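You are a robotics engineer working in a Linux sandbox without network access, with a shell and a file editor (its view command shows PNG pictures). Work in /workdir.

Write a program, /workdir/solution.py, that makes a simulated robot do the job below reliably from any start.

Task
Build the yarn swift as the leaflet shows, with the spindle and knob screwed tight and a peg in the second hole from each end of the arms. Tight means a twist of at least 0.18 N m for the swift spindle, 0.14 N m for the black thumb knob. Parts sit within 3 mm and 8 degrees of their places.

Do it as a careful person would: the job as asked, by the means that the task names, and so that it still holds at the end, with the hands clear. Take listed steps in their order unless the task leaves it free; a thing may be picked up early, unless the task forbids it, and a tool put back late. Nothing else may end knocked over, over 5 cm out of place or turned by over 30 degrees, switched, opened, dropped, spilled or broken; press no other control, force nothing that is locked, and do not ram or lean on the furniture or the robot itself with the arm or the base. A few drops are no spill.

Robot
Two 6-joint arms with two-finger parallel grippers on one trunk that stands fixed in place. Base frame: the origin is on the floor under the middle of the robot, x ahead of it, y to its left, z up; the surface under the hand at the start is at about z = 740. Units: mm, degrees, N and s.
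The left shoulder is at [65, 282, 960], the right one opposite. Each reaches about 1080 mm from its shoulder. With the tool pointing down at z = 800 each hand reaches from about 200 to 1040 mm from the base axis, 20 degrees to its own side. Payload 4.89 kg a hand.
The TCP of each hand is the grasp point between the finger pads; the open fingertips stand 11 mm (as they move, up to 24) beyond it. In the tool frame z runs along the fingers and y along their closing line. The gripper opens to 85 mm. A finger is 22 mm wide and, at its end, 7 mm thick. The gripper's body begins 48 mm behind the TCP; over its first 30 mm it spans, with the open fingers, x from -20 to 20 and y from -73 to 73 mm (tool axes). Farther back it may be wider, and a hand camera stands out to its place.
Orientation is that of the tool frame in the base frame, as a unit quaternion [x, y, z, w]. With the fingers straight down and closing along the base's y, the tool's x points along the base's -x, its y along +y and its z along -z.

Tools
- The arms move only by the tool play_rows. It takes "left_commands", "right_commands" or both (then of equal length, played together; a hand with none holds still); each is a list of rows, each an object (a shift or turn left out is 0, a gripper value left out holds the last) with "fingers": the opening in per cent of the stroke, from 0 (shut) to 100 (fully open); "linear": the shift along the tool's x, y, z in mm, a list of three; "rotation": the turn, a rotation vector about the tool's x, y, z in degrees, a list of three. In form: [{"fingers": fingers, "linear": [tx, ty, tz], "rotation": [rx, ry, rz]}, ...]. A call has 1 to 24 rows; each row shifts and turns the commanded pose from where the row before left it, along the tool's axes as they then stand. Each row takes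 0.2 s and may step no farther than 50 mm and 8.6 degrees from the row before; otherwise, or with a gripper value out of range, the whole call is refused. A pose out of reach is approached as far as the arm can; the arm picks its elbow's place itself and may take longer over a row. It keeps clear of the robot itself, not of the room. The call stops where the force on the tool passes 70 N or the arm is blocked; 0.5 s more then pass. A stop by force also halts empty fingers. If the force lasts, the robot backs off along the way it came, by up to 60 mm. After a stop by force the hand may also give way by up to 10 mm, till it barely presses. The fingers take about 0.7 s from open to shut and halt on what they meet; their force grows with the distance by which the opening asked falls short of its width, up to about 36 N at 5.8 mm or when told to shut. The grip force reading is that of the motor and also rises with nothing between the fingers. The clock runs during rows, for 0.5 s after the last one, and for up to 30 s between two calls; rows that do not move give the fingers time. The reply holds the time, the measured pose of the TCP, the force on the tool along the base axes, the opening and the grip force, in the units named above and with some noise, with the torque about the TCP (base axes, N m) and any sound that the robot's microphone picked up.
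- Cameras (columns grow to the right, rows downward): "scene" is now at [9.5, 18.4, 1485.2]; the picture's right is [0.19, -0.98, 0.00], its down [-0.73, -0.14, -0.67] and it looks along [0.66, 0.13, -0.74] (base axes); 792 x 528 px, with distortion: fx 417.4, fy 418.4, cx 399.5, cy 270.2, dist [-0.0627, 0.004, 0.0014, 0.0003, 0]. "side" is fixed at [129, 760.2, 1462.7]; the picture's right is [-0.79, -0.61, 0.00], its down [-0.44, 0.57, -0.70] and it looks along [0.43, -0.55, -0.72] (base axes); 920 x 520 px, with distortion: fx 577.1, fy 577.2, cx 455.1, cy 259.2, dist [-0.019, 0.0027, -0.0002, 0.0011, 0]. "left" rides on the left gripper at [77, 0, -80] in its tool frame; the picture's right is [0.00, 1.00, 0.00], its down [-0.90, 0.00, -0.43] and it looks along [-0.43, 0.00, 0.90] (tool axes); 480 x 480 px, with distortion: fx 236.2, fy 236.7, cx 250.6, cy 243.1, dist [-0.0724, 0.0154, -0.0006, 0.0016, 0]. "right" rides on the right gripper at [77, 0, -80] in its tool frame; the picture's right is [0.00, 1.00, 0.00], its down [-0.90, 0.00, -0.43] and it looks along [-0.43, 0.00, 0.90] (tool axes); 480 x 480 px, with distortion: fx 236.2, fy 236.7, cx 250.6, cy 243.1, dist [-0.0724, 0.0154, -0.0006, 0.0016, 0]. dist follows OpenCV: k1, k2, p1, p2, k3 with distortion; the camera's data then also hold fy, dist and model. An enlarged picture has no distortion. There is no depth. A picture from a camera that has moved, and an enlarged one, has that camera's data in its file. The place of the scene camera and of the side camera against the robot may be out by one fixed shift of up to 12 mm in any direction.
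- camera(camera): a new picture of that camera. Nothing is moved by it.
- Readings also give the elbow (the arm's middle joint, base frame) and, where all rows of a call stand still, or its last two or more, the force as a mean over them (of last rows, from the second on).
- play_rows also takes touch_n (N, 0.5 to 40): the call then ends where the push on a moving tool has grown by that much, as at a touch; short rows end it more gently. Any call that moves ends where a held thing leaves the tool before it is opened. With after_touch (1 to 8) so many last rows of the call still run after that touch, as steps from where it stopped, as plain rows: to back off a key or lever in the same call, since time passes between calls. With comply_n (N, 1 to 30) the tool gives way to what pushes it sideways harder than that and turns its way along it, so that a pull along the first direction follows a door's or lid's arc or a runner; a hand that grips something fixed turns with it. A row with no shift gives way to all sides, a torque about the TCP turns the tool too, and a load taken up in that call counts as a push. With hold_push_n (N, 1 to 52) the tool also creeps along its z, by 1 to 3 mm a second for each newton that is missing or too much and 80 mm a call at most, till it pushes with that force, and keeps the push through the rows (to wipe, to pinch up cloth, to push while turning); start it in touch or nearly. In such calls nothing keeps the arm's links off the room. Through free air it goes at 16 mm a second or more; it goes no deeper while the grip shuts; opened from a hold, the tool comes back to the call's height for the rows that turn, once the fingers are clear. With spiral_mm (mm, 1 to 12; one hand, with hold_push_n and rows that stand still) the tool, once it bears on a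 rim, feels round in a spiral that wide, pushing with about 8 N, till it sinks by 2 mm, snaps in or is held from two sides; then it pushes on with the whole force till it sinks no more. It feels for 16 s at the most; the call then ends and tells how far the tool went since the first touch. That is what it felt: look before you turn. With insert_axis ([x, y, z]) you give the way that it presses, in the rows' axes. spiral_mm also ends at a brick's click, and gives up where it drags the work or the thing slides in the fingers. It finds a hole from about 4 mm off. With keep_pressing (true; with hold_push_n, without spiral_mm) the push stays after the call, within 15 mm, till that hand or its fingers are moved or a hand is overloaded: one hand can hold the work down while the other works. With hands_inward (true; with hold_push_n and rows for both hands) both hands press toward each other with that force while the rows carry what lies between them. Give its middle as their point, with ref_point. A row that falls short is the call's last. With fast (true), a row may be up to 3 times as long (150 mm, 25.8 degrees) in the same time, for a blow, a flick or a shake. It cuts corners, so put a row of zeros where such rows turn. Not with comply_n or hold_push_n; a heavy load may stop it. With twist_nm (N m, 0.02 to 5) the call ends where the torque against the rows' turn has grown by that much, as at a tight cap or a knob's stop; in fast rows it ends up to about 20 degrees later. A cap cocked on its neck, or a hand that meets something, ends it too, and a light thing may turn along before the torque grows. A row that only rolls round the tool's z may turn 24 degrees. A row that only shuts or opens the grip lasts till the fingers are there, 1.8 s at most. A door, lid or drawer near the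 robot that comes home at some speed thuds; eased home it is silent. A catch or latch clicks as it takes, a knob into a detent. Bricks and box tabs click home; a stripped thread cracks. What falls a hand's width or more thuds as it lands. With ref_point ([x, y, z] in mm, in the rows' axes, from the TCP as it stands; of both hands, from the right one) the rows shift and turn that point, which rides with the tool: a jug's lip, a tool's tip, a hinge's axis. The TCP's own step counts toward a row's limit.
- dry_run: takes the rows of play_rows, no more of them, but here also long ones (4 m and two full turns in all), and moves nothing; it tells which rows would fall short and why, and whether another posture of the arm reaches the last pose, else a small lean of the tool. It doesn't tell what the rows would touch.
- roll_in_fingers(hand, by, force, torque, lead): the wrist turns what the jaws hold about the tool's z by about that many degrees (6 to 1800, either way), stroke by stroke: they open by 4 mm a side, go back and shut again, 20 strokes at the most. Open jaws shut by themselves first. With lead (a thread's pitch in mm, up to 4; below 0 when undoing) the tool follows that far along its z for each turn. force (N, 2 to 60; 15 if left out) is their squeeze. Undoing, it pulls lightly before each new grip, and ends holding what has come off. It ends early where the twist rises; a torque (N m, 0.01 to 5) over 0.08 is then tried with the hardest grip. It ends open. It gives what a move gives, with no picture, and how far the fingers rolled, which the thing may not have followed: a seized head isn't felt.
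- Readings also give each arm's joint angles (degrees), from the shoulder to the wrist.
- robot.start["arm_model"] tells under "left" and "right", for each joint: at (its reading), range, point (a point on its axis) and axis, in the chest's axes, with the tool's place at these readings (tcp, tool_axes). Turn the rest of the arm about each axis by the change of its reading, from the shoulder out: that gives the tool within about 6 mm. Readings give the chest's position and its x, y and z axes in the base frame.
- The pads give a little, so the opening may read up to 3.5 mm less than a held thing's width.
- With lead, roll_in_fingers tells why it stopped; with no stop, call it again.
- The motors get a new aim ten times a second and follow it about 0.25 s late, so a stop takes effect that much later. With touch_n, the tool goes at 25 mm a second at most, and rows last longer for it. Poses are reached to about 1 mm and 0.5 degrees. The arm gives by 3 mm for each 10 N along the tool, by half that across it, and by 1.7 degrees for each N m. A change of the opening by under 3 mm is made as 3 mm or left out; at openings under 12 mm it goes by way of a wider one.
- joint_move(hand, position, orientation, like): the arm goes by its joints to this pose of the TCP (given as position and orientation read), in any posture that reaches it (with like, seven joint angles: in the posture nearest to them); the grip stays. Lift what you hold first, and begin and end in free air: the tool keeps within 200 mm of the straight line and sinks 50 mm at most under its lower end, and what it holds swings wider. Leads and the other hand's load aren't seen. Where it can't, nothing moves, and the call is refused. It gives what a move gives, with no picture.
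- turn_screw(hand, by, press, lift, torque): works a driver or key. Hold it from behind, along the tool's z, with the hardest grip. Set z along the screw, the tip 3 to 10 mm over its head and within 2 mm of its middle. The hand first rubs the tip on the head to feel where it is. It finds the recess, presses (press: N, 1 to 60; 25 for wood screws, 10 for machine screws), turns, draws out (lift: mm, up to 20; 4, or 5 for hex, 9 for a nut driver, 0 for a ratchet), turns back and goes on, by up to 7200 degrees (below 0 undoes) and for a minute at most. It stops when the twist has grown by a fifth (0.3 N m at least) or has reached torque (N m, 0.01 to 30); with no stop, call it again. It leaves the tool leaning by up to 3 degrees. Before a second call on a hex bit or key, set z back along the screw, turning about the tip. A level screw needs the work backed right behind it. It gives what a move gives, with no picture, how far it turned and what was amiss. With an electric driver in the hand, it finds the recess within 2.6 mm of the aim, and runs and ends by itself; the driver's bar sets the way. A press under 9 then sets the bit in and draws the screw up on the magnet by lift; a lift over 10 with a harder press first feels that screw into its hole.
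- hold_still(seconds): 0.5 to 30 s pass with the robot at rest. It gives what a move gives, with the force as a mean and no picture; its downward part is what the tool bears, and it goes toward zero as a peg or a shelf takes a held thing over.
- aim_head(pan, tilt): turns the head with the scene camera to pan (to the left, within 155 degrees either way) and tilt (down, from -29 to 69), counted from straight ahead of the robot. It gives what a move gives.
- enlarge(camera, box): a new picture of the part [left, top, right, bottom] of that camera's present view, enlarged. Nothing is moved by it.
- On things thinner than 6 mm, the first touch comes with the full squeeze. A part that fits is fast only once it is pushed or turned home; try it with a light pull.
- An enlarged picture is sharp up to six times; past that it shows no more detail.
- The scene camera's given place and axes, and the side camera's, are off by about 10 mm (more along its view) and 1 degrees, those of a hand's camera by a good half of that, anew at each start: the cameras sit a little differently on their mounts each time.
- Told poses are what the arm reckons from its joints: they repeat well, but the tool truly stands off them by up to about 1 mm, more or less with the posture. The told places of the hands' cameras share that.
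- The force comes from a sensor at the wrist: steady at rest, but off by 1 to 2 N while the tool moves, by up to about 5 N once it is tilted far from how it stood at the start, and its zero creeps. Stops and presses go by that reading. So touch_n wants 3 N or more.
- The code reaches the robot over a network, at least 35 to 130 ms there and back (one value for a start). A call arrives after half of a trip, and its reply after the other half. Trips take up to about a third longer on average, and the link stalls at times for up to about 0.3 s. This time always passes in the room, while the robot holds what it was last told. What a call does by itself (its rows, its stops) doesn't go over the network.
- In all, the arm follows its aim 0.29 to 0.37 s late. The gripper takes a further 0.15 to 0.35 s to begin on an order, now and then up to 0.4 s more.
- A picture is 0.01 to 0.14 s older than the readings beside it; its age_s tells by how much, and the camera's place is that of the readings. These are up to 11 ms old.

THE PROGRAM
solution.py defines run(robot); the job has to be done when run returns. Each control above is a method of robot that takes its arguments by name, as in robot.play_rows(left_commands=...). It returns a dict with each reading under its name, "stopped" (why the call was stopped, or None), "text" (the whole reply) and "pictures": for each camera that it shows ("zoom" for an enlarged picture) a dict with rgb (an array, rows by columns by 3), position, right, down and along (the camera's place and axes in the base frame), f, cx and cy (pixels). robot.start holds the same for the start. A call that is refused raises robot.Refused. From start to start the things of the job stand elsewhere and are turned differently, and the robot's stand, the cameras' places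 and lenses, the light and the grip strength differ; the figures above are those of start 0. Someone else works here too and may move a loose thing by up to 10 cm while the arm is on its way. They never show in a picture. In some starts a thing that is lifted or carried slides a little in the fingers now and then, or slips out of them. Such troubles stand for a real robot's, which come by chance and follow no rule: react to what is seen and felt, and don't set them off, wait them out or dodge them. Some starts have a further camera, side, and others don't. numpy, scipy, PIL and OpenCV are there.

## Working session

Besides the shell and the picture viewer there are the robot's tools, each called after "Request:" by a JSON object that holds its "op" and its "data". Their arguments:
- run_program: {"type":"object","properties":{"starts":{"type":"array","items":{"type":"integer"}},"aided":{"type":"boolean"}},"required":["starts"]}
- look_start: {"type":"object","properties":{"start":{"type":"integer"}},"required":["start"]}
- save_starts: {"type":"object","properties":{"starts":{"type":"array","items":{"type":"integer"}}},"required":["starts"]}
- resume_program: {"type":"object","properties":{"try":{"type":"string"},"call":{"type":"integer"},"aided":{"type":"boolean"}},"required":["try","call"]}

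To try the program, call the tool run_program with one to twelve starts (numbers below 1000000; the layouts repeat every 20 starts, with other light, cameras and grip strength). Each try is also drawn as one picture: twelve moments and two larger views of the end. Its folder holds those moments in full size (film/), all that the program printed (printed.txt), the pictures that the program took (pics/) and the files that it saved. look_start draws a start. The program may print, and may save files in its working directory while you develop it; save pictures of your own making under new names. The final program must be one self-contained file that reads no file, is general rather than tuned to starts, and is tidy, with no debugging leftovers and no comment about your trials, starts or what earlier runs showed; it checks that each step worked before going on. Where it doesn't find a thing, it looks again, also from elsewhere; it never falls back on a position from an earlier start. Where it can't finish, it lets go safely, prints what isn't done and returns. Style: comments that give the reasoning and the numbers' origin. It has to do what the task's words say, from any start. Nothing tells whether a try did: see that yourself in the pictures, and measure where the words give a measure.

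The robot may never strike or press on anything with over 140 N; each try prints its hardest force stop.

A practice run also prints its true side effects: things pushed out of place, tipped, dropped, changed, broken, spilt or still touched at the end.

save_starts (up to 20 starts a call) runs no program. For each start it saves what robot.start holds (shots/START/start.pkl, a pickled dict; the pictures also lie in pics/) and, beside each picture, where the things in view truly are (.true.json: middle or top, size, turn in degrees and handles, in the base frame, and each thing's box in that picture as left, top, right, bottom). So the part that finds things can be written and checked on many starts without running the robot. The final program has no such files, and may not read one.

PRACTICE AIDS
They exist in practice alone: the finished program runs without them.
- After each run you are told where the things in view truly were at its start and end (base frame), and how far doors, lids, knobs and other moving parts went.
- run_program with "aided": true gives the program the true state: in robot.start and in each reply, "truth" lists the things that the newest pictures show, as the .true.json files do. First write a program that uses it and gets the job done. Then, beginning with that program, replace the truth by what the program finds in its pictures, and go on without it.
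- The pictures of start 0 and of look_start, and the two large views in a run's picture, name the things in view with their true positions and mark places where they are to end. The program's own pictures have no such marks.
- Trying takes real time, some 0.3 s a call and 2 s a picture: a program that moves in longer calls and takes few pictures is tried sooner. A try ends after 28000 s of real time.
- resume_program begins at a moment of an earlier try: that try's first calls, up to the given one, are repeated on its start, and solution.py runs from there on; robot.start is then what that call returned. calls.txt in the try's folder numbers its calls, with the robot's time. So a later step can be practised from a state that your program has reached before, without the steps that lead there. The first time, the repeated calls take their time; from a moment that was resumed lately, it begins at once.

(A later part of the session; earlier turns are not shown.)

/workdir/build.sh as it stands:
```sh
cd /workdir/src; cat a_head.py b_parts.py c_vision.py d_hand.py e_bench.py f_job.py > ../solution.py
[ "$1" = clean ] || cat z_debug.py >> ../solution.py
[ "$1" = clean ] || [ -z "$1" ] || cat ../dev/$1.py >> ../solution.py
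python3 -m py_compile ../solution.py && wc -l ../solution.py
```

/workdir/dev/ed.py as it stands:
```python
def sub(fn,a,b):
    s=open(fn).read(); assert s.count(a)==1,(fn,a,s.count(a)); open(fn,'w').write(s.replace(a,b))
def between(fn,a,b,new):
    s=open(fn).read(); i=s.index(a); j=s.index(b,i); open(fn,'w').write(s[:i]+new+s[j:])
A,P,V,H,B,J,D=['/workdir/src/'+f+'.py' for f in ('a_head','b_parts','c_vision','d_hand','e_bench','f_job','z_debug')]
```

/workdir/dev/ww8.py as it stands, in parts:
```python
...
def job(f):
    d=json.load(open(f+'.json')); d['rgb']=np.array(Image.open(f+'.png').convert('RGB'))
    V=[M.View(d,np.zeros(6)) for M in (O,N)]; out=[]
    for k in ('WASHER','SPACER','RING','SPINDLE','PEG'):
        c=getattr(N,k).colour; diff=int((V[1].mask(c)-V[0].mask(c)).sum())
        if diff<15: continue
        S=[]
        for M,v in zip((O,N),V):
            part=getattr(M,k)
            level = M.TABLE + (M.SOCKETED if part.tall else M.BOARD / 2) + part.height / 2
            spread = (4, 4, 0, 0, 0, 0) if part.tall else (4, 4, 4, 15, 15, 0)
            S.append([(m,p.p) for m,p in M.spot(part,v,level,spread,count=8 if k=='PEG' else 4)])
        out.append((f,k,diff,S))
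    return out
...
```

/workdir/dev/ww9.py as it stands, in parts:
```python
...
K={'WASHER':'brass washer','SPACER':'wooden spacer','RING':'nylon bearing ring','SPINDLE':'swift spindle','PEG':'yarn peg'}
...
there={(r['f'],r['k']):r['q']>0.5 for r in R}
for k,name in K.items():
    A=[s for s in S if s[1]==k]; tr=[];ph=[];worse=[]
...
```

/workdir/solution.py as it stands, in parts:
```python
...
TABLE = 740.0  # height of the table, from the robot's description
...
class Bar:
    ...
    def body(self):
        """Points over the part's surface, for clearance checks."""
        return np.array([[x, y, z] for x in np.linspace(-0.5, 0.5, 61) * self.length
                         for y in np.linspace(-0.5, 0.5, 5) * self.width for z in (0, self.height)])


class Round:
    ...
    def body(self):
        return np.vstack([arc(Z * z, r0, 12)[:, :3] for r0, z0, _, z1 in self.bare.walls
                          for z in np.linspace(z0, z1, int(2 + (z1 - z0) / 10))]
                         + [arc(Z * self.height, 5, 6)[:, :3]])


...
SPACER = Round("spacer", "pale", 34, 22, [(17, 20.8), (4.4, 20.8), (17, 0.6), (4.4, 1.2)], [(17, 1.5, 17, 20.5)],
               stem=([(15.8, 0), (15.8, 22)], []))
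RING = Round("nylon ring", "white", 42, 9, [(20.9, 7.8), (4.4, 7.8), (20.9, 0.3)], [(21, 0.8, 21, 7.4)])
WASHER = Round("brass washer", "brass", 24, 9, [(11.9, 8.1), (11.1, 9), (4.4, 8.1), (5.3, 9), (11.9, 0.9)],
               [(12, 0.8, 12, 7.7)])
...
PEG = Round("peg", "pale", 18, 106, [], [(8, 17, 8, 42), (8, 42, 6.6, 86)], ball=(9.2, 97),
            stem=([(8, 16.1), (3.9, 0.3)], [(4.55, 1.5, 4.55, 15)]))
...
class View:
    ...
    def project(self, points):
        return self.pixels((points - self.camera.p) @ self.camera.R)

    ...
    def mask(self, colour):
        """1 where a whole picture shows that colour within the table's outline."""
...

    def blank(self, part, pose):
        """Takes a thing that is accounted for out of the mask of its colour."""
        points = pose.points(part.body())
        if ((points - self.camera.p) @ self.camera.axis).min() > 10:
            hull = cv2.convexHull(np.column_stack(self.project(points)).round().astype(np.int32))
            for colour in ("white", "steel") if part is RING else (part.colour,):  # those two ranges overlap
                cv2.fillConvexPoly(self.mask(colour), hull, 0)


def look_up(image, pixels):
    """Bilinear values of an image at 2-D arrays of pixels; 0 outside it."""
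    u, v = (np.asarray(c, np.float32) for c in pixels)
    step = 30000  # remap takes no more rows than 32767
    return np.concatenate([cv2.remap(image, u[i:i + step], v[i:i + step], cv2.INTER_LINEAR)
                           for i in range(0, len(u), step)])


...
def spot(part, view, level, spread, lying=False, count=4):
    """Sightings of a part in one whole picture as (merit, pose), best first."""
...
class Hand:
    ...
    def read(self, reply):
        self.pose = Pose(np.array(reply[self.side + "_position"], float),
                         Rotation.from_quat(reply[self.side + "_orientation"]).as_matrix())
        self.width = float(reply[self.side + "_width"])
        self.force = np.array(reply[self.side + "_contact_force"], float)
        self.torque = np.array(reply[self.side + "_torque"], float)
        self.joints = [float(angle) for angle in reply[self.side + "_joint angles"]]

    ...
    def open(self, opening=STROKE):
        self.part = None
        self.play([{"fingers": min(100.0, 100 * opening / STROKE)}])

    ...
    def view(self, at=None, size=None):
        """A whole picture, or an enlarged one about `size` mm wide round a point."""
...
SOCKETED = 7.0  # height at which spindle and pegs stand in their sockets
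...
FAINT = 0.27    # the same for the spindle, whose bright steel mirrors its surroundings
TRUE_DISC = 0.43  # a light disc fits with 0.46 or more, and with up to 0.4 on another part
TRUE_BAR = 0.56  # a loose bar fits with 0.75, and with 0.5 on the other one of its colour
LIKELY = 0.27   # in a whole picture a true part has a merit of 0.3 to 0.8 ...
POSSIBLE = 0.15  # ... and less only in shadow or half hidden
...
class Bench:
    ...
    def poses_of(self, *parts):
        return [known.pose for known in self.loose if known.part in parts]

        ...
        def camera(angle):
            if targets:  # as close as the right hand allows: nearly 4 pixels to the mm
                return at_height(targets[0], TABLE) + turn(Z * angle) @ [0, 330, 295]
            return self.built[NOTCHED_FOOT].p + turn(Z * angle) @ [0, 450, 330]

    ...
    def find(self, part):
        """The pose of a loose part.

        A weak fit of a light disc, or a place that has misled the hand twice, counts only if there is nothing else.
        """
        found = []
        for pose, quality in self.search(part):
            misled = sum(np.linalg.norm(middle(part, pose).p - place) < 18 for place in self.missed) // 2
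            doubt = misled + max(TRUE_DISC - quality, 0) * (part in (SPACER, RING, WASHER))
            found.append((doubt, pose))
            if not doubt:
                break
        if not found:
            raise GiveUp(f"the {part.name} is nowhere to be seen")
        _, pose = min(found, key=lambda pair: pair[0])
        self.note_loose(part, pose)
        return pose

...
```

```bash
cd /workdir/dev && cat > edit10.py <<'E'
from ed import *
between(V,'''    def blank(self, part, pose):''','''

def look_up(''','''    def blank(self, part, pose, *colours):
        """Takes a thing that is accounted for out of those masks, or else out of that of its own colour."""
        colours = colours or (("white", "steel") if part is RING else (part.colour,))  # those two ranges overlap
        points = pose.points(part.body())
        if ((points - self.camera.p) @ self.camera.axis).min() > 10:
            hull = cv2.convexHull(np.column_stack(self.project(points)).round().astype(np.int32))
            for colour in colours:
                cv2.fillConvexPoly(self.mask(colour), hull, 0)
''')
sub(B,'''                continue
            level = TABLE + (SOCKETED''','''                continue
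            if part is WASHER:  # a peg's ball in full light would pass for it
                for pose in self.poses_of(PEG):
                    view.blank(PEG, pose, part.colour)
            level = TABLE + (SOCKETED''')
E
python edit10.py; cd ..; sh build.sh clean; awk 'length>120' solution.py; cd dev; python - <<'E'
s=open('ww8.py').read()
s=s.replace("('WASHER','SPACER','RING','SPINDLE','PEG')","('WASHER',)").replace("        S=[]\n","        S=[]\n        for m,p in N.spot(N.PEG,V[1],800,(4,4,0,0,0,0),count=8)[:4]:\n            if m>.27: V[1].blank(N.PEG,p,'brass')\n").replace("ww8.pkl","ww8b.pkl")
open('ww8b.py','w').write(s)
s=open('ww9.py').read().replace("ww8.pkl","ww8b.pkl").replace("in K.items():","in list(K.items())[:1]:").replace('[:8]','[:25]')
open('ww9b.py','w').write(s)
E
export OMP_NUM_THREADS=1 OPENBLAS_NUM_THREADS=1; time timeout 570 python ww8b.py; python ww9b.py
```

```text
2237 ../solution.py
105
WASHER 215 true n 189 missed(<.27) [55 19] phantoms>.15 [ 12 130] >.27 [ 1 12]
     052_start119/pics/395_right true 0.00->0.31 phantom 0.00->0.40 at 650,-151 (swift spindle 40)
     044_start56/pics/004_right true 0.14->0.73 phantom 0.00->0.36 at 773,-246 (yarn peg 63)
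     044_start56/pics/000_right true 0.14->0.74 phantom 0.00->0.33 at 773,-246 (yarn peg 63)
     053_start134/pics/167_right true 0.72->0.72 phantom 0.00->0.32 at 770,-257 (yarn peg 60)
     044_start56/pics/345_right true 0.27->0.76 phantom 0.00->0.32 at 762,-248 (yarn peg 52)
     052_start119/pics/387_right true 0.19->0.00 phantom 0.00->0.32 at 646,-163 (parts board 37)
     060_start156/pics/338_right true 0.72->0.75 phantom 0.00->0.31 at 768,-251 (yarn peg 58)
     053_start121/pics/146_right true 0.79->0.79 phantom 0.19->0.29 at 548,-96 (wooden spacer 5)
     044_start56/pics/463_right true 0.00->0.69 phantom 0.00->0.29 at 761,-240 (yarn peg 52)
     048_start71/pics/311_right true 0.72->0.72 phantom 0.00->0.28 at 606,-122 (wooden spacer 10)
     055_start171/pics/305_right true 0.75->0.75 phantom 0.00->0.28 at 595,-122 (wooden spacer 3)
     048_start65/pics/004_right true 0.00->0.70 phantom 0.00->0.27 at 532,-145 (wooden spacer 5)
     039_start7/pics/167_right true 0.55->0.56 phantom 0.00->0.27 at 488,-454 (wooden spacer 4)
     051_start89/pics/004_right true 0.73->0.73 phantom 0.00->0.26 at 540,-111 (wooden spacer 4)
     051_start98/pics/004_right true 0.00->0.22 phantom 0.00->0.26 at 602,-161 (wooden spacer 3)
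     039_start7/pics/441_right true 0.53->0.59 phantom 0.00->0.26 at 391,-58 (notched swift foot 216)
     048_start65/pics/000_right true 0.00->0.72 phantom 0.00->0.26 at 532,-145 (wooden spacer 5)
     053_start121/pics/004_right true 0.75->0.75 phantom 0.00->0.26 at 547,-83 (wooden spacer 18)
     048_start61/pics/004_right true 0.80->0.80 phantom 0.00->0.25 at 555,-101 (wooden spacer 7)
     053_start126/pics/204_right true 0.78->0.78 phantom 0.00->0.25 at 678,-23 (yarn peg 138)
     043_start9/pics/115_right true 0.77->0.77 phantom 0.00->0.25 at 531,-105 (wooden spacer 11)
     057_start182/pics/004_right true 0.78->0.78 phantom 0.00->0.25 at 613,-92 (wooden spacer 1)
     053_start121/pics/000_right true 0.76->0.76 phantom 0.00->0.25 at 547,-83 (wooden spacer 18)
     040_start10/pics/043_right true 0.58->0.58 phantom 0.00->0.24 at 698,-242 (wooden spacer 11)
     061_start136/pics/445_right true 0.14->0.73 phantom 0.00->0.24 at 733,-14 (nylon bearing ring 146)
real	2m2.277s
user	3m53.851s
sys	0m5.841s
```

```bash
cd /workdir/dev && cat > edit11.py <<'E'
from ed import *
sub(B,'''TRUE_DISC = 0.43  # a light disc fits with 0.46 or more, and with up to 0.4 on another part
''','')
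sub(B,'''LIKELY = 0.27 ''','''# A light disc fits with up to 0.4 on another part; on itself with 0.46 if it is on edge, else with 0.58 or more.
CONVINCING = {SPACER: 0.43, RING: 0.43, WASHER: 0.5}
LIKELY = 0.27 ''')
sub(B,'''max(TRUE_DISC - quality, 0) * (part in (SPACER, RING, WASHER))''','''max(CONVINCING.get(part, 0) - quality, 0)''')
E
python edit11.py; cd ..; sh build.sh clean; awk 'length>120' solution.py; diff solution_v11.py.bak solution.py; sh build.sh
```

```text
2238 ../solution.py
306a307,308
> # Overexposure clips red first, which turns pale wood and brass the same light yellow.
> GLARE = (0.03, 0.10, -0.04), (0.9, 0.80, 0.20)
377a380,383
>             for name in ("pale", "brass"):
>                 found[name] |= cv2.inRange(tone, *GLARE) // 255
>             for name in ("white", "steel"):  # with all three channels clipped, there is no cast to cancel
>                 found[name] |= self.rgb.min(2) > 240
387,388c393,395
<     def blank(self, part, pose):
<         """Takes a thing that is accounted for out of the mask of its colour."""
---
>     def blank(self, part, pose, *colours):
>         """Takes a thing that is accounted for out of those masks, or else out of that of its own colour."""
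>         colours = colours or (("white", "steel") if part is RING else (part.colour,))  # those two ranges overlap
392c399
<             for colour in ("white", "steel") if part is RING else (part.colour,):  # those two ranges overlap
---
>             for colour in colours:
901a909,910
> # A light disc fits with up to 0.4 on another part; on itself with 0.46 if it is on edge, else with 0.58 or more.
> CONVINCING = {SPACER: 0.43, RING: 0.43, WASHER: 0.5}
947c956
<         self.missed = []   # and the places at which the last look before a grasp did not show the part
---
>         self.missed = []   # and the places at which a sighting did not lead to a grasp
1056a1066,1068
>             if part is WASHER:  # a peg's ball in full light would pass for it
>                 for pose in self.poses_of(PEG):
>                     view.blank(PEG, pose, part.colour)
1154c1166
<         """The pose of a loose part from close by, or None if it is not there."""
---
>         """The pose of a loose part from close by (None if it is not there), and the quality of that fit."""
1158c1170
<             return None
---
>             return None, quality
1166,1167c1178,1179
<             return upright(at_height(pose.points(Z * part.height), TABLE + rest), pose.yaw)
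<         return pose
---
>             pose = upright(at_height(pose.points(Z * part.height), TABLE + rest), pose.yaw)
>         return pose, quality
1180c1192
<         """Yields the poses at which a part shows, looking from one place after another, the likeliest first."""
---
>         """Yields (pose, quality) wherever a part shows, looking from one place after another, the likeliest first."""
1195c1207
<                     pose = self.inspect(hand, part, guess, fallen)
---
>                     pose, quality = self.inspect(hand, part, guess, fallen)
1197c1209
<                         yield pose
---
>                         yield pose, quality
1200,1205c1212,1221
<         """The pose of a loose part.  What has misled the hand twice is tried again only if there is nothing else."""
<         found = None
<         for pose in self.search(part):
<             found = found or pose
<             if sum(np.linalg.norm(middle(part, pose).p - place) < 18 for place in self.missed) < 2:
<                 found = pose
---
>         """The pose of a loose part.
> 
>         A weak fit of a light disc, or a place that has misled the hand twice, counts only if there is nothing else.
>         """
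>         found = []
>         for pose, quality in self.search(part):
>             misled = sum(np.linalg.norm(middle(part, pose).p - place) < 18 for place in self.missed) // 2
>             doubt = misled + max(CONVINCING.get(part, 0) - quality, 0)
>             found.append((doubt, pose))
>             if not doubt:
1209,1210c1225,1227
<         self.note_loose(part, found)
<         return found
---
>         _, pose = min(found, key=lambda pair: pair[0])
>         self.note_loose(part, pose)
>         return pose
1336a1354
>             self.missed.append(middle(part, pose).p)
2332 ../solution.py
```

Request:
{"op": "run_program", "data": {"starts": [216,66,123,121,119,159,199,65], "aided": true}}

```text
start 216: the program ran to its end; ended at 1287 s after 799 calls; force stops 0; side effects: none; picture: runs/063_start216/film.png
truly, at the start (base frame, mm): notched swift foot middle [596.0, 218.0, 752.0], turned 178.0 degrees; swift cross foot middle [605.0, 308.0, 758.0], turned 3.0 degrees; wooden spacer middle [446.0, -277.0, 757.0], turned 33.0 degrees; nylon bearing ring middle [630.0, -118.0, 748.0], turned -159.0 degrees; brass washer middle [694.0, -383.0, 744.0], turned 109.0 degrees; pale swift arm middle [597.0, 468.0, 755.0], turned 3.0 degrees; dark swift arm middle [601.0, 388.0, 755.0], turned 3.0 degrees; yarn peg middle [710.0, -175.0, 800.0], turned -90.0 degrees; yarn peg middle [710.0, -250.0, 800.0], turned -90.0 degrees; yarn peg middle [710.0, -325.0, 800.0], turned -90.0 degrees; yarn peg middle [630.0, -325.0, 800.0], turned -90.0 degrees; swift spindle middle [630.0, -175.0, 801.0], turned -90.0 degrees; black thumb knob middle [467.0, -375.0, 754.0], turned 79.0 degrees; parts board middle [595.0, -250.0, 754.0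], turned -90.0 degrees; parts board middle [601.0, 388.0, 743.0], turned -87.0 degrees; leaflet middle [918.0, 201.0, 873.0], turned -90.0 degrees
truly, at the end (base frame, mm): notched swift foot middle [572.0, 54.0, 752.0], turned 131.0 degrees; swift cross foot middle [572.0, 54.0, 752.0], turned 42.0 degrees; wooden spacer middle [571.0, 54.0, 791.0], turned 32.0 degrees; nylon bearing ring middle [572.0, 54.0, 806.0], turned -130.0 degrees; brass washer middle [571.0, 54.0, 833.0], turned 31.0 degrees; pale swift arm middle [572.0, 54.0, 820.0], turned -49.0 degrees; dark swift arm middle [572.0, 54.0, 820.0], turned 41.0 degrees; yarn peg middle [669.0, 138.0, 866.0], turned -105.0 degrees; yarn peg middle [489.0, 151.0, 866.0], turned -90.0 degrees; yarn peg middle [475.0, -30.0, 866.0], turned -90.0 degrees; yarn peg middle [655.0, -44.0, 866.0], turned -90.0 degrees; swift spindle middle [572.0, 54.0, 796.0], turned -112.0 degrees; black thumb knob middle [572.0, 54.0, 849.0], turned -92.0 degrees; parts board middle [601.0, 388.0, 743.0], turned -87.0 degrees; parts board middle [595.0, -250.0, 754.0], turned -90.0 degrees
199 the cross foot stopped 10 mm short; trying again
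461 the spindle is tight at 0.47 N m
727 the brass washer slipped out of the fingers; starting this step again
737 the brass washer is not in its place
1001 the thumb knob is tight at 0.33 N m
1107 the peg catches in its hole; trying again
1275 done: set the four pegs

start 66: the program ran to its end; ended at 1134 s after 737 calls; force stops 0; side effects: none; picture: runs/063_start66/film.png
truly, at the start (base frame, mm): notched swift foot middle [572.0, 147.0, 752.0], turned -23.0 degrees; swift cross foot middle [546.0, 298.0, 758.0], turned -16.0 degrees; wooden spacer middle [426.0, -376.0, 751.0], turned 88.0 degrees; nylon bearing ring middle [525.0, -214.0, 750.0], turned -39.0 degrees; brass washer middle [435.0, -173.0, 750.0], turned 90.0 degrees; pale swift arm middle [552.0, 484.0, 755.0], turned -10.0 degrees; dark swift arm middle [589.0, 384.0, 755.0], turned -1.0 degrees; yarn peg middle [702.0, -159.0, 800.0], turned -88.0 degrees; yarn peg middle [704.0, -234.0, 800.0], turned -88.0 degrees; yarn peg middle [707.0, -309.0, 800.0], turned -88.0 degrees; yarn peg middle [627.0, -312.0, 800.0], turned -88.0 degrees; swift spindle middle [622.0, -162.0, 801.0], turned -88.0 degrees; black thumb knob middle [434.0, -272.0, 756.0], turned 49.0 degrees; parts board middle [589.0, -238.0, 754.0], turned -88.0 degrees; parts board middle [589.0, 384.0, 743.0], turned -91.0 degrees
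truly, at the end (base frame, mm): notched swift foot middle [552.0, 62.0, 752.0], turned -56.0 degrees; swift cross foot middle [552.0, 61.0, 752.0], turned 33.0 degrees; wooden spacer middle [552.0, 62.0, 791.0], turned 77.0 degrees; nylon bearing ring middle [551.0, 62.0, 806.0], turned -48.0 degrees; brass washer middle [551.0, 62.0, 833.0], turned 81.0 degrees; pale swift arm middle [552.0, 62.0, 820.0], turned -56.0 degrees; dark swift arm middle [552.0, 61.0, 820.0], turned 34.0 degrees; yarn peg middle [658.0, 133.0, 866.0], turned -88.0 degrees; yarn peg middle [480.0, 167.0, 866.0], turned -88.0 degrees; yarn peg middle [446.0, -11.0, 866.0], turned -86.0 degrees; yarn peg middle [625.0, -44.0, 866.0], turned -87.0 degrees; swift spindle middle [552.0, 62.0, 796.0], turned -124.0 degrees; black thumb knob middle [552.0, 62.0, 849.0], turned 158.0 degrees; parts board middle [589.0, 384.0, 743.0], turned -91.0 degrees; parts board middle [589.0, -238.0, 754.0], turned -88.0 degrees
432 the spindle is tight at 0.51 N m
893 the thumb knob is tight at 0.33 N m
1123 done: set the four pegs

start 123: the program ran to its end; ended at 1196 s after 757 calls; force stops 0; side effects: none; picture: runs/063_start123/film.png
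truly, at the start (base frame, mm): notched swift foot middle [565.0, 173.0, 752.0], turned -32.0 degrees; swift cross foot middle [531.0, 414.0, 758.0], turned 3.0 degrees; wooden spacer middle [509.0, -174.0, 757.0], turned 109.0 degrees; nylon bearing ring middle [382.0, -31.0, 750.0], turned -104.0 degrees; brass washer middle [399.0, -214.0, 750.0], turned -159.0 degrees; pale swift arm middle [524.0, 574.0, 755.0], turned 3.0 degrees; dark swift arm middle [528.0, 494.0, 755.0], turned 3.0 degrees; yarn peg middle [653.0, -41.0, 800.0], turned -86.0 degrees; yarn peg middle [658.0, -115.0, 800.0], turned -86.0 degrees; yarn peg middle [664.0, -190.0, 800.0], turned -86.0 degrees; yarn peg middle [584.0, -196.0, 800.0], turned -86.0 degrees; swift spindle middle [573.0, -47.0, 801.0], turned -86.0 degrees; black thumb knob middle [433.0, -292.0, 750.0], turned -13.0 degrees; leaflet middle [869.0, 239.0, 873.0], turned -89.0 degrees; parts board middle [544.0, -124.0, 754.0], turned -86.0 degrees; parts board middle [528.0, 494.0, 743.0], turned -87.0 degrees
truly, at the end (base frame, mm): notched swift foot middle [518.0, 187.0, 752.0], turned -52.0 degrees; swift cross foot middle [518.0, 187.0, 752.0], turned 39.0 degrees; wooden spacer middle [518.0, 187.0, 791.0], turned 104.0 degrees; nylon bearing ring middle [519.0, 187.0, 806.0], turned -108.0 degrees; brass washer middle [518.0, 187.0, 833.0], turned -160.0 degrees; pale swift arm middle [518.0, 187.0, 820.0], turned -52.0 degrees; dark swift arm middle [518.0, 187.0, 820.0], turned 39.0 degrees; yarn peg middle [618.0, 267.0, 866.0], turned -33.0 degrees; yarn peg middle [439.0, 288.0, 866.0], turned -83.0 degrees; yarn peg middle [597.0, 86.0, 866.0], turned -85.0 degrees; yarn peg middle [418.0,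 107.0, 866.0], turned -84.0 degrees; swift spindle middle [518.0, 187.0, 796.0], turned -105.0 degrees; black thumb knob middle [518.0, 187.0, 849.0], turned 103.0 degrees; parts board middle [528.0, 494.0, 743.0], turned -87.0 degrees
443 the spindle is tight at 0.48 N m
718 the thumb knob is no longer where it was seen; starting this step again
921 the thumb knob is tight at 0.35 N m
1185 done: set the four pegs

start 121: the program ran to its end; ended at 1259 s after 802 calls; force stops 0; side effects: none; picture: runs/063_start121/film.png
truly, at the start (base frame, mm): notched swift foot middle [605.0, 15.0, 752.0], turned 178.0 degrees; swift cross foot middle [599.0, 310.0, 757.0], turned 174.0 degrees; wooden spacer middle [548.0, -101.0, 757.0], turned -37.0 degrees; nylon bearing ring middle [432.0, -114.0, 750.0], turned -121.0 degrees; brass washer middle [519.0, -264.0, 750.0], turned 104.0 degrees; pale swift arm middle [603.0, 517.0, 755.0], turned -2.0 degrees; dark swift arm middle [600.0, 437.0, 755.0], turned -2.0 degrees; yarn peg middle [710.0, -124.0, 800.0], turned -89.0 degrees; yarn peg middle [710.0, -199.0, 800.0], turned -89.0 degrees; yarn peg middle [711.0, -274.0, 800.0], turned -89.0 degrees; yarn peg middle [631.0, -275.0, 800.0], turned -89.0 degrees; swift spindle middle [630.0, -125.0, 801.0], turned -89.0 degrees; black thumb knob middle [440.0, -289.0, 756.0], turned 107.0 degrees; parts board middle [595.0, -200.0, 754.0], turned -89.0 degrees; parts board middle [600.0, 437.0, 743.0], turned -92.0 degrees
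truly, at the end (base frame, mm): notched swift foot middle [555.0, 101.0, 752.0], turned 130.0 degrees; swift cross foot middle [555.0, 101.0, 752.0], turned -139.0 degrees; wooden spacer middle [555.0, 101.0, 791.0], turned -41.0 degrees; nylon bearing ring middle [555.0, 101.0, 806.0], turned -126.0 degrees; brass washer middle [555.0, 101.0, 833.0], turned 100.0 degrees; pale swift arm middle [555.0, 101.0, 820.0], turned -52.0 degrees; dark swift arm middle [555.0, 102.0, 820.0], turned 38.0 degrees; yarn peg middle [656.0, 181.0, 866.0], turned -88.0 degrees; yarn peg middle [476.0, 202.0, 866.0], turned -75.0 degrees; yarn peg middle [635.0, 0.0, 866.0], turned -90.0 degrees; yarn peg middle [454.0, 22.0, 866.0], turned -89.0 degrees; swift spindle middle [555.0, 101.0, 796.0], turned -108.0 degrees; black thumb knob middle [555.0, 101.0, 849.0], turned -137.0 degrees; parts board middle [600.0, 437.0, 743.0], turned -92.0 degrees; parts board middle [595.0, -200.0, 754.0], turned -89.0 degrees
191 the cross foot slipped out of the fingers; starting this step again
202 the cross foot is not in its place
232 the cross foot slipped out of the fingers; starting this step again
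242 the cross foot is not in its place
525 the spindle is tight at 0.50 N m
1008 the thumb knob is tight at 0.35 N m
1248 done: set the four pegs

start 119: the program ran to its end; ended at 1258 s after 786 calls; force stops 0; side effects: none; picture: runs/063_start119/film.png
truly, at the start (base frame, mm): notched swift foot middle [624.0, -12.0, 752.0], turned -178.0 degrees; swift cross foot middle [627.0, 363.0, 758.0], turned 0.0 degrees; wooden spacer middle [585.0, -242.0, 757.0], turned 38.0 degrees; nylon bearing ring middle [552.0, -169.0, 750.0], turned -79.0 degrees; brass washer middle [737.0, -332.0, 744.0], turned 6.0 degrees; pale swift arm middle [655.0, 561.0, 755.0], turned -4.0 degrees; dark swift arm middle [626.0, 443.0, 755.0], turned 0.0 degrees; yarn peg middle [760.0, -125.0, 800.0], turned -90.0 degrees; yarn peg middle [760.0, -200.0, 800.0], turned -90.0 degrees; yarn peg middle [760.0, -275.0, 800.0], turned -90.0 degrees; yarn peg middle [680.0, -275.0, 800.0], turned -90.0 degrees; swift spindle middle [680.0, -125.0, 801.0], turned -90.0 degrees; black thumb knob middle [479.0, -267.0, 754.0], turned 46.0 degrees; parts board middle [626.0, 443.0, 743.0], turned -90.0 degrees; parts board middle [645.0, -200.0, 754.0], turned -90.0 degrees; leaflet middle [940.0, 282.0, 873.0], turned -87.0 degrees
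truly, at the end (base frame, mm): notched swift foot middle [601.0, 101.0, 752.0], turned -139.0 degrees; swift cross foot middle [601.0, 101.0, 752.0], turned -48.0 degrees; wooden spacer middle [601.0, 102.0, 791.0], turned 31.0 degrees; nylon bearing ring middle [600.0, 101.0, 806.0], turned -82.0 degrees; brass washer middle [601.0, 101.0, 833.0], turned -65.0 degrees; pale swift arm middle [600.0, 101.0, 820.0], turned 40.0 degrees; dark swift arm middle [600.0, 101.0, 820.0], turned -49.0 degrees; yarn peg middle [699.0, 182.0, 866.0], turned -47.0 degrees; yarn peg middle [516.0, 197.0, 866.0], turned -89.0 degrees; yarn peg middle [502.0, 18.0, 866.0], turned -99.0 degrees; yarn peg middle [685.0, 4.0, 866.0], turned -100.0 degrees; swift spindle middle [601.0, 101.0, 796.0], turned -112.0 degrees; black thumb knob middle [601.0, 101.0, 849.0], turned 158.0 degrees; parts board middle [626.0, 443.0, 743.0], turned -90.0 degrees; parts board middle [645.0, -200.0, 754.0], turned -90.0 degrees
192 the cross foot slipped out of the fingers; starting this step again
203 the cross foot is not in its place
488 the spindle is tight at 0.48 N m
961 the thumb knob is tight at 0.34 N m
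1247 done: set the four pegs

start 159: the program ran to its end; ended at 1240 s after 806 calls; force stops 0; side effects: none; picture: runs/063_start159/film.png
truly, at the start (base frame, mm): notched swift foot middle [624.0, -12.0, 752.0], turned -178.0 degrees; swift cross foot middle [627.0, 363.0, 758.0], turned 0.0 degrees; wooden spacer middle [585.0, -242.0, 757.0], turned 38.0 degrees; nylon bearing ring middle [552.0, -169.0, 750.0], turned -79.0 degrees; brass washer middle [737.0, -332.0, 744.0], turned 6.0 degrees; pale swift arm middle [655.0, 561.0, 755.0], turned -4.0 degrees; dark swift arm middle [626.0, 443.0, 755.0], turned 0.0 degrees; yarn peg middle [760.0, -125.0, 800.0], turned -90.0 degrees; yarn peg middle [760.0, -200.0, 800.0], turned -90.0 degrees; yarn peg middle [760.0, -275.0, 800.0], turned -90.0 degrees; yarn peg middle [680.0, -275.0, 800.0], turned -90.0 degrees; swift spindle middle [680.0, -125.0, 801.0], turned -90.0 degrees; black thumb knob middle [479.0, -267.0, 754.0], turned 46.0 degrees; parts board middle [645.0, -200.0, 754.0], turned -90.0 degrees; parts board middle [626.0, 443.0, 743.0], turned -90.0 degrees; leaflet middle [940.0, 282.0, 873.0], turned -87.0 degrees
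truly, at the end (base frame, mm): notched swift foot middle [600.0, 102.0, 752.0], turned -138.0 degrees; swift cross foot middle [600.0, 102.0, 752.0], turned -48.0 degrees; wooden spacer middle [600.0, 103.0, 791.0], turned 33.0 degrees; nylon bearing ring middle [600.0, 102.0, 806.0], turned -84.0 degrees; brass washer middle [599.0, 103.0, 833.0], turned -85.0 degrees; pale swift arm middle [600.0, 102.0, 820.0], turned 39.0 degrees; dark swift arm middle [600.0, 102.0, 820.0], turned -49.0 degrees; yarn peg middle [699.0, 184.0, 866.0], turned -46.0 degrees; yarn peg middle [516.0, 200.0, 866.0], turned -90.0 degrees; yarn peg middle [683.0, 5.0, 866.0], turned -90.0 degrees; yarn peg middle [501.0, 21.0, 866.0], turned -90.0 degrees; swift spindle middle [600.0, 102.0, 796.0], turned -111.0 degrees; black thumb knob middle [600.0, 102.0, 849.0], turned 159.0 degrees; parts board middle [626.0, 443.0, 743.0], turned -90.0 degrees; parts board middle [645.0, -200.0, 754.0], turned -90.0 degrees
77 the notched foot is no longer where it was seen; starting this step again
478 the spindle is tight at 0.48 N m
946 the thumb knob is tight at 0.34 N m
1229 done: set the four pegs

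start 199: the program ran to its end; ended at 1332 s after 822 calls; force stops 0; side effects: none; picture: runs/063_start199/film.png
truly, at the start (base frame, mm): notched swift foot middle [624.0, -12.0, 752.0], turned -178.0 degrees; swift cross foot middle [627.0, 363.0, 758.0], turned 0.0 degrees; wooden spacer middle [585.0, -242.0, 757.0], turned 38.0 degrees; nylon bearing ring middle [552.0, -169.0, 750.0], turned -79.0 degrees; brass washer middle [737.0, -332.0, 744.0], turned 6.0 degrees; pale swift arm middle [655.0, 561.0, 755.0], turned -4.0 degrees; dark swift arm middle [626.0, 443.0, 755.0], turned 0.0 degrees; yarn peg middle [760.0, -125.0, 800.0], turned -90.0 degrees; yarn peg middle [760.0, -200.0, 800.0], turned -90.0 degrees; yarn peg middle [760.0, -275.0, 800.0], turned -90.0 degrees; yarn peg middle [680.0, -275.0, 800.0], turned -90.0 degrees; swift spindle middle [680.0, -125.0, 801.0], turned -90.0 degrees; black thumb knob middle [479.0, -267.0, 754.0], turned 46.0 degrees; parts board middle [645.0, -200.0, 754.0], turned -90.0 degrees; parts board middle [626.0, 443.0, 743.0], turned -90.0 degrees
truly, at the end (base frame, mm): notched swift foot middle [605.0, 102.0, 752.0], turned -139.0 degrees; swift cross foot middle [605.0, 102.0, 752.0], turned -48.0 degrees; wooden spacer middle [605.0, 102.0, 791.0], turned 32.0 degrees; nylon bearing ring middle [605.0, 101.0, 806.0], turned -84.0 degrees; brass washer middle [605.0, 101.0, 833.0], turned -100.0 degrees; pale swift arm middle [605.0, 101.0, 820.0], turned 40.0 degrees; dark swift arm middle [605.0, 101.0, 820.0], turned -49.0 degrees; yarn peg middle [703.0, 184.0, 866.0], turned -46.0 degrees; yarn peg middle [521.0, 198.0, 866.0], turned -90.0 degrees; yarn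 peg middle [689.0, 4.0, 866.0], turned -90.0 degrees; yarn peg middle [507.0, 20.0, 866.0], turned -74.0 degrees; swift spindle middle [605.0, 102.0, 796.0], turned -107.0 degrees; black thumb knob middle [605.0, 102.0, 849.0], turned 152.0 degrees; parts board middle [626.0, 443.0, 743.0], turned -90.0 degrees; parts board middle [645.0, -200.0, 754.0], turned -90.0 degrees
519 the spindle is tight at 0.43 N m
1015 the thumb knob is tight at 0.37 N m
1320 done: set the four pegs

start 65: the program ran to its end; ended at 1169 s after 754 calls; force stops 0; side effects: none; picture: runs/063_start65/film.png
truly, at the start (base frame, mm): notched swift foot middle [617.0, 134.0, 752.0], turned 81.0 degrees; swift cross foot middle [595.0, 360.0, 758.0], turned 0.0 degrees; wooden spacer middle [532.0, -150.0, 757.0], turned 73.0 degrees; nylon bearing ring middle [460.0, -70.0, 750.0], turned -19.0 degrees; brass washer middle [689.0, -334.0, 744.0], turned 40.0 degrees; pale swift arm middle [595.0, 520.0, 755.0], turned 0.0 degrees; dark swift arm middle [595.0, 440.0, 755.0], turned 0.0 degrees; yarn peg middle [704.0, -96.0, 800.0], turned -85.0 degrees; yarn peg middle [710.0, -171.0, 800.0], turned -85.0 degrees; yarn peg middle [716.0, -246.0, 800.0], turned -85.0 degrees; yarn peg middle [636.0, -252.0, 800.0], turned -85.0 degrees; swift spindle middle [624.0, -103.0, 801.0], turned -85.0 degrees; black thumb knob middle [484.0, -275.0, 756.0], turned 170.0 degrees; parts board middle [595.0, -180.0, 754.0], turned -85.0 degrees; parts board middle [595.0, 440.0, 743.0], turned -90.0 degrees; leaflet middle [911.0, 191.0, 873.0], turned -91.0 degrees
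truly, at the end (base frame, mm): notched swift foot middle [554.0, 132.0, 752.0], turned 43.0 degrees; swift cross foot middle [554.0, 132.0, 752.0], turned -47.0 degrees; wooden spacer middle [554.0, 131.0, 791.0], turned 62.0 degrees; nylon bearing ring middle [554.0, 132.0, 806.0], turned 26.0 degrees; brass washer middle [553.0, 132.0, 833.0], turned 49.0 degrees; pale swift arm middle [553.0, 131.0, 820.0], turned 42.0 degrees; dark swift arm middle [554.0, 131.0, 820.0], turned -47.0 degrees; yarn peg middle [649.0, 217.0, 866.0], turned -84.0 degrees; yarn peg middle [466.0, 225.0, 866.0], turned -84.0 degrees; yarn peg middle [641.0, 37.0, 866.0], turned -84.0 degrees; yarn peg middle [458.0, 46.0, 866.0], turned -83.0 degrees; swift spindle middle [554.0, 132.0, 796.0], turned -102.0 degrees; black thumb knob middle [554.0, 132.0, 849.0], turned -81.0 degrees; parts board middle [595.0, 440.0, 743.0], turned -90.0 degrees; parts board middle [595.0, -180.0, 754.0], turned -85.0 degrees
435 the spindle is tight at 0.49 N m
901 the thumb knob is tight at 0.40 N m
1158 done: set the four pegs
```

```bash
cd /workdir; for s in 216 119 159 199 65 66 123 121; do echo "== $s"; awk '/done: screw in the spindle/,/done: slide on the washer/' runs/063_start$s/log.txt | grep -E "spot brass|survey.*right|measure_disc|>>>" | grep -v "lying\|tilt 90" | cut -c1-150 | awk '/done: fit the dark arm/,0' | head -24; awk '/done: screw in the spindle/,/done: slide on the nylon/' runs/063_start$s/log.txt | grep -c "survey"; done
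```

```text
== 216
 685.2 c397 >>> done: fit the dark arm
 698.9 c403     spot brass washer 748 ['0.69@694,-383', '0.26@610,111', '0.21@730,-22']
 698.9 c403   survey#73 right [ 606.2 -279.6 1071.3]
 704.7 c407   fit#74 measure_disc brass washer q 0.70 [ 694.2 -382.7  740. ] tilt 0.0 yaw 0.0 d [ 0.6  0.4 -3. ] | ERR [0.2 0.3 0.5] tilt 0
 704.7 c407   fit#75 measure_disc brass washer q 0.71 [ 694.4 -382.7  740. ] tilt 1.4 yaw -0.0 d [ 0.8  0.4 -2.5] | ERR [0.3 0.3 0.5] tilt 0
 704.7 c407   fit#76 measure_disc brass washer q 0.70 [ 694.4 -382.7  739.9] tilt 1.5 yaw -0.0 d [ 0.2 -0.  -0.1] | ERR [0.3 0.3 0.4] tilt 0
 726.9 c419 >>> the brass washer slipped out of the fingers; starting this step again
 736.6 c427 >>> the brass washer is not in its place
 740.9 c430     spot brass washer 748 ['0.66@658,-147', '0.19@603,68']
 740.9 c430   survey#80 right [ 637.2  -92.1 1069.9]
 740.9 c430     spot brass washer 770 ['0.60@654,-145']
 740.9 c430     spot brass washer 800 ['0.50@647,-141', '0.17@598,47']
 740.9 c430     spot brass washer 830 ['0.38@639,-136', '0.19@594,34']
 747.7 c434   fit#81 measure_disc brass washer q 0.61 [ 657.4 -145.5  746.1] tilt 0.0 yaw 0.0 d [-0.8  1.7  3.1] | ERR [0.4 0.5 0.6] tilt 0
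 747.7 c434   fit#82 measure_disc brass washer q 0.61 [ 657.4 -145.6  746.1] tilt 0.7 yaw -0.0 d [-0.8  1.6  2.7] | ERR [0.4 0.4 0.6] tilt 0
 747.7 c434   fit#83 measure_disc brass washer q 0.61 [ 657.4 -145.6  746.1] tilt 0.6 yaw -0.0 d [-0.  -0.1  0. ] | ERR [0.4 0.4 0.6] tilt 0
 747.7 c434   fit#84 measure_disc brass washer q 0.61 [ 657.4 -145.6  746.1] tilt 0.6 yaw -0.0 d [-1.3  1.9  2.7] | ERR [0.4 0.4 0.6] tilt 0
 747.7 c434   fit#85 measure_disc brass washer q 0.61 [ 657.4 -145.6  746.1] tilt 0.7 yaw -0.0 d [-1.3  1.8  2.7] | ERR [0.4 0.4 0.6] tilt 0
 747.7 c434   fit#98 measure_disc brass washer q 0.16 [ 674.4 -159.5  754.5] tilt 101.4 yaw -90.4 d [ 0.6 -1.   0.3] | ERR [ 17.3 -17.9   3.6] tilt 0
 747.7 c434   fit#99 measure_disc brass washer q 0.23 [ 653.6 -146.7  751. ] tilt 97.5 yaw 107.3 d [-0.  -0.4 -3.1] | ERR [-4.7  3.5  0.5] tilt 0
 747.7 c434   fit#100 measure_disc brass washer q 0.24 [ 653.7 -145.2  755.6] tilt 86.3 yaw -135.4 d [-0.2 -0.   0.6] | ERR [-6.5 -2.3  5.8] tilt 0
 796.6 c464 >>> done: slide on the washer
2
== 119
 693.1 c407 >>> done: fit the dark arm
 707.2 c413     spot brass washer 748 ['0.72@735,-332', '0.16@460,22', '0.16@592,144']
 707.2 c413   survey#84 right [ 655.7 -228.7 1070.2]
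 712.9 c417   fit#85 measure_disc brass washer q 0.67 [ 736.7 -331.5  740.1] tilt 0.0 yaw 0.0 d [ 1.6  0.7 -2.9] | ERR [-0.3  0.5  0.6] tilt 0
 712.9 c417   fit#86 measure_disc brass washer q 0.66 [ 736.8 -331.5  740.1] tilt 0.5 yaw -0.0 d [ 1.7  0.7 -2.5] | ERR [-0.3  0.5  0.6] tilt 0
 712.9 c417   fit#87 measure_disc brass washer q 0.66 [ 736.8 -331.5  740.1] tilt 0.5 yaw -0.0 d [0.1 0.  0. ] | ERR [-0.3  0.5  0.6] tilt 0
 752.3 c443 >>> done: slide on the washer
2
== 159
 685.2 c419 >>> done: fit the dark arm
 698.8 c425     spot brass washer 748 ['0.75@735,-331', '0.23@448,39']
 698.8 c425   survey#75 right [ 654.8 -226.9 1069.9]
 703.9 c429   fit#76 measure_disc brass washer q 0.67 [ 737.1 -331.6  739.3] tilt 0.0 yaw 0.0 d [ 1.9 -0.4 -3.7] | ERR [ 0.1  0.4 -0.2] tilt 0
 703.9 c429   fit#77 measure_disc brass washer q 0.67 [ 737.2 -331.6  739.3] tilt 0.8 yaw -0.0 d [ 2.  -0.4 -3.7] | ERR [ 0.1  0.4 -0.2] tilt 0
 703.9 c429   fit#78 measure_disc brass washer q 0.67 [ 737.2 -331.6  739.3] tilt 0.8 yaw -0.0 d [0.1 0.  0. ] | ERR [ 0.1  0.4 -0.2] tilt 0
 747.3 c458 >>> done: slide on the washer
2
== 199
 740.1 c436 >>> done: fit the dark arm
 754.5 c442     spot brass washer 748 ['0.78@734,-332']
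 754.5 c442   survey#71 right [ 654.5 -229.2 1069.2]
 760.1 c446   fit#72 measure_disc brass washer q 0.64 [ 737.  -332.6  739.9] tilt 0.0 yaw 0.0 d [ 2.7 -0.1 -3.1] | ERR [ 0.  -0.6  0.4] tilt 0
 760.1 c446   fit#73 measure_disc brass washer q 0.64 [ 736.9 -332.5  739.9] tilt 1.0 yaw 0.0 d [ 2.6 -0.  -2.6] | ERR [-0.  -0.6  0.4] tilt 0
 760.1 c446   fit#74 measure_disc brass washer q 0.64 [ 736.9 -332.5  739.9] tilt 1.0 yaw 0.0 d [-0.1  0.1 -0. ] | ERR [-0.  -0.6  0.4] tilt 0
 804.6 c474 >>> done: slide on the washer
2
== 65
 648.7 c390 >>> done: fit the dark arm
 662.0 c396     spot brass washer 748 ['0.75@688,-334', '0.17@412,56']
 662.0 c396   survey#71 right [ 610.1 -214.5 1071.5]
 667.6 c400   fit#72 measure_disc brass washer q 0.68 [ 689.4 -334.1  740.7] tilt 0.0 yaw 0.0 d [ 1.1 -0.2 -2.3] | ERR [ 0.4 -0.1  1.2] tilt 0
 667.6 c400   fit#73 measure_disc brass washer q 0.67 [ 689.5 -334.1  740.7] tilt 0.8 yaw -0.0 d [ 1.2 -0.2 -2.1] | ERR [ 0.5 -0.1  1.2] tilt 0
 667.6 c400   fit#74 measure_disc brass washer q 0.67 [ 689.5 -334.1  740.7] tilt 0.8 yaw -0.0 d [ 0.1  0.  -0. ] | ERR [ 0.5 -0.1  1.2] tilt 0
 707.4 c428 >>> done: slide on the washer
2
== 66
 637.2 c388 >>> done: fit the dark arm
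 651.0 c394     spot brass washer 748 ['0.79@434,-173']
 651.0 c394   survey#71 right [ 601.5 -235.6 1069.8]
 656.6 c398   fit#72 measure_disc brass washer q 0.63 [ 434.8 -172.4  745.6] tilt 0.0 yaw 0.0 d [1.2 0.7 2.6] | ERR [-0.2  0.6  0.1] tilt 0
 656.6 c398   fit#73 measure_disc brass washer q 0.63 [ 434.8 -172.4  745.6] tilt 0.2 yaw 0.0 d [1.2 0.7 3.4] | ERR [-0.2  0.6  0.1] tilt 0
 656.6 c398   fit#74 measure_disc brass washer q 0.63 [ 434.8 -172.4  745.6] tilt 0.2 yaw 0.0 d [ 0. -0.  0.] | ERR [-0.2  0.6  0.1] tilt 0
 692.7 c424 >>> done: slide on the washer
2
== 123
 646.7 c381 >>> done: fit the dark arm
 660.0 c387     spot brass washer 748 ['0.78@398,-214', '0.23@666,111']
 660.0 c387   survey#71 right [ 560.9 -164.9 1069.9]
 665.5 c391   fit#72 measure_disc brass washer q 0.67 [ 399.4 -213.   746.2] tilt 0.0 yaw 0.0 d [1.1 1.  3.2] | ERR [0.4 1.  0.7] tilt 0
 665.5 c391   fit#73 measure_disc brass washer q 0.67 [ 399.5 -213.1  746.2] tilt 0.5 yaw 0.0 d [1.2 1.  3.7] | ERR [0.4 1.  0.7] tilt 0
 665.5 c391   fit#74 measure_disc brass washer q 0.67 [ 399.5 -213.1  746.2] tilt 0.6 yaw 0.0 d [ 0.  -0.1  0. ] | ERR [0.4 1.  0.7] tilt 0
 703.4 c417 >>> done: slide on the washer
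2
== 121
 749.5 c447 >>> done: fit the dark arm
 763.0 c453     spot brass washer 748 ['0.81@519,-266', '0.25@590,156', '0.19@704,15']
 763.0 c453   survey#97 right [ 607.9 -207.4 1070.1]
 768.1 c457   fit#98 measure_disc brass washer q 0.63 [ 519.4 -264.1  746.6] tilt 0.0 yaw 0.0 d [0.6 1.7 3.6] | ERR [ 0.4 -0.1  1.1] tilt 0
 768.1 c457   fit#99 measure_disc brass washer q 0.63 [ 519.5 -264.1  746.6] tilt 0.5 yaw 0.0 d [0.6 1.7 3.6] | ERR [ 0.4 -0.1  1.1] tilt 0
 768.1 c457   fit#100 measure_disc brass washer q 0.63 [ 519.5 -264.1  746.6] tilt 0.5 yaw 0.0 d [ 0.  -0.1  0. ] | ERR [ 0.4 -0.1  1.1] tilt 0
 809.5 c486 >>> done: slide on the washer
2
```

```bash
cd /workdir && sh build.sh clean && awk 'length>120' solution.py; cp -r src src_v12; cp solution.py solution_v12.py.bak; grep -n -i "truth\|debug\|pickle\|log\.txt" solution.py; md5sum solution.py
```

```text
2238 ../solution.py
32730d4e15a3cbc63ecfdc86de35ced1  solution.py
```

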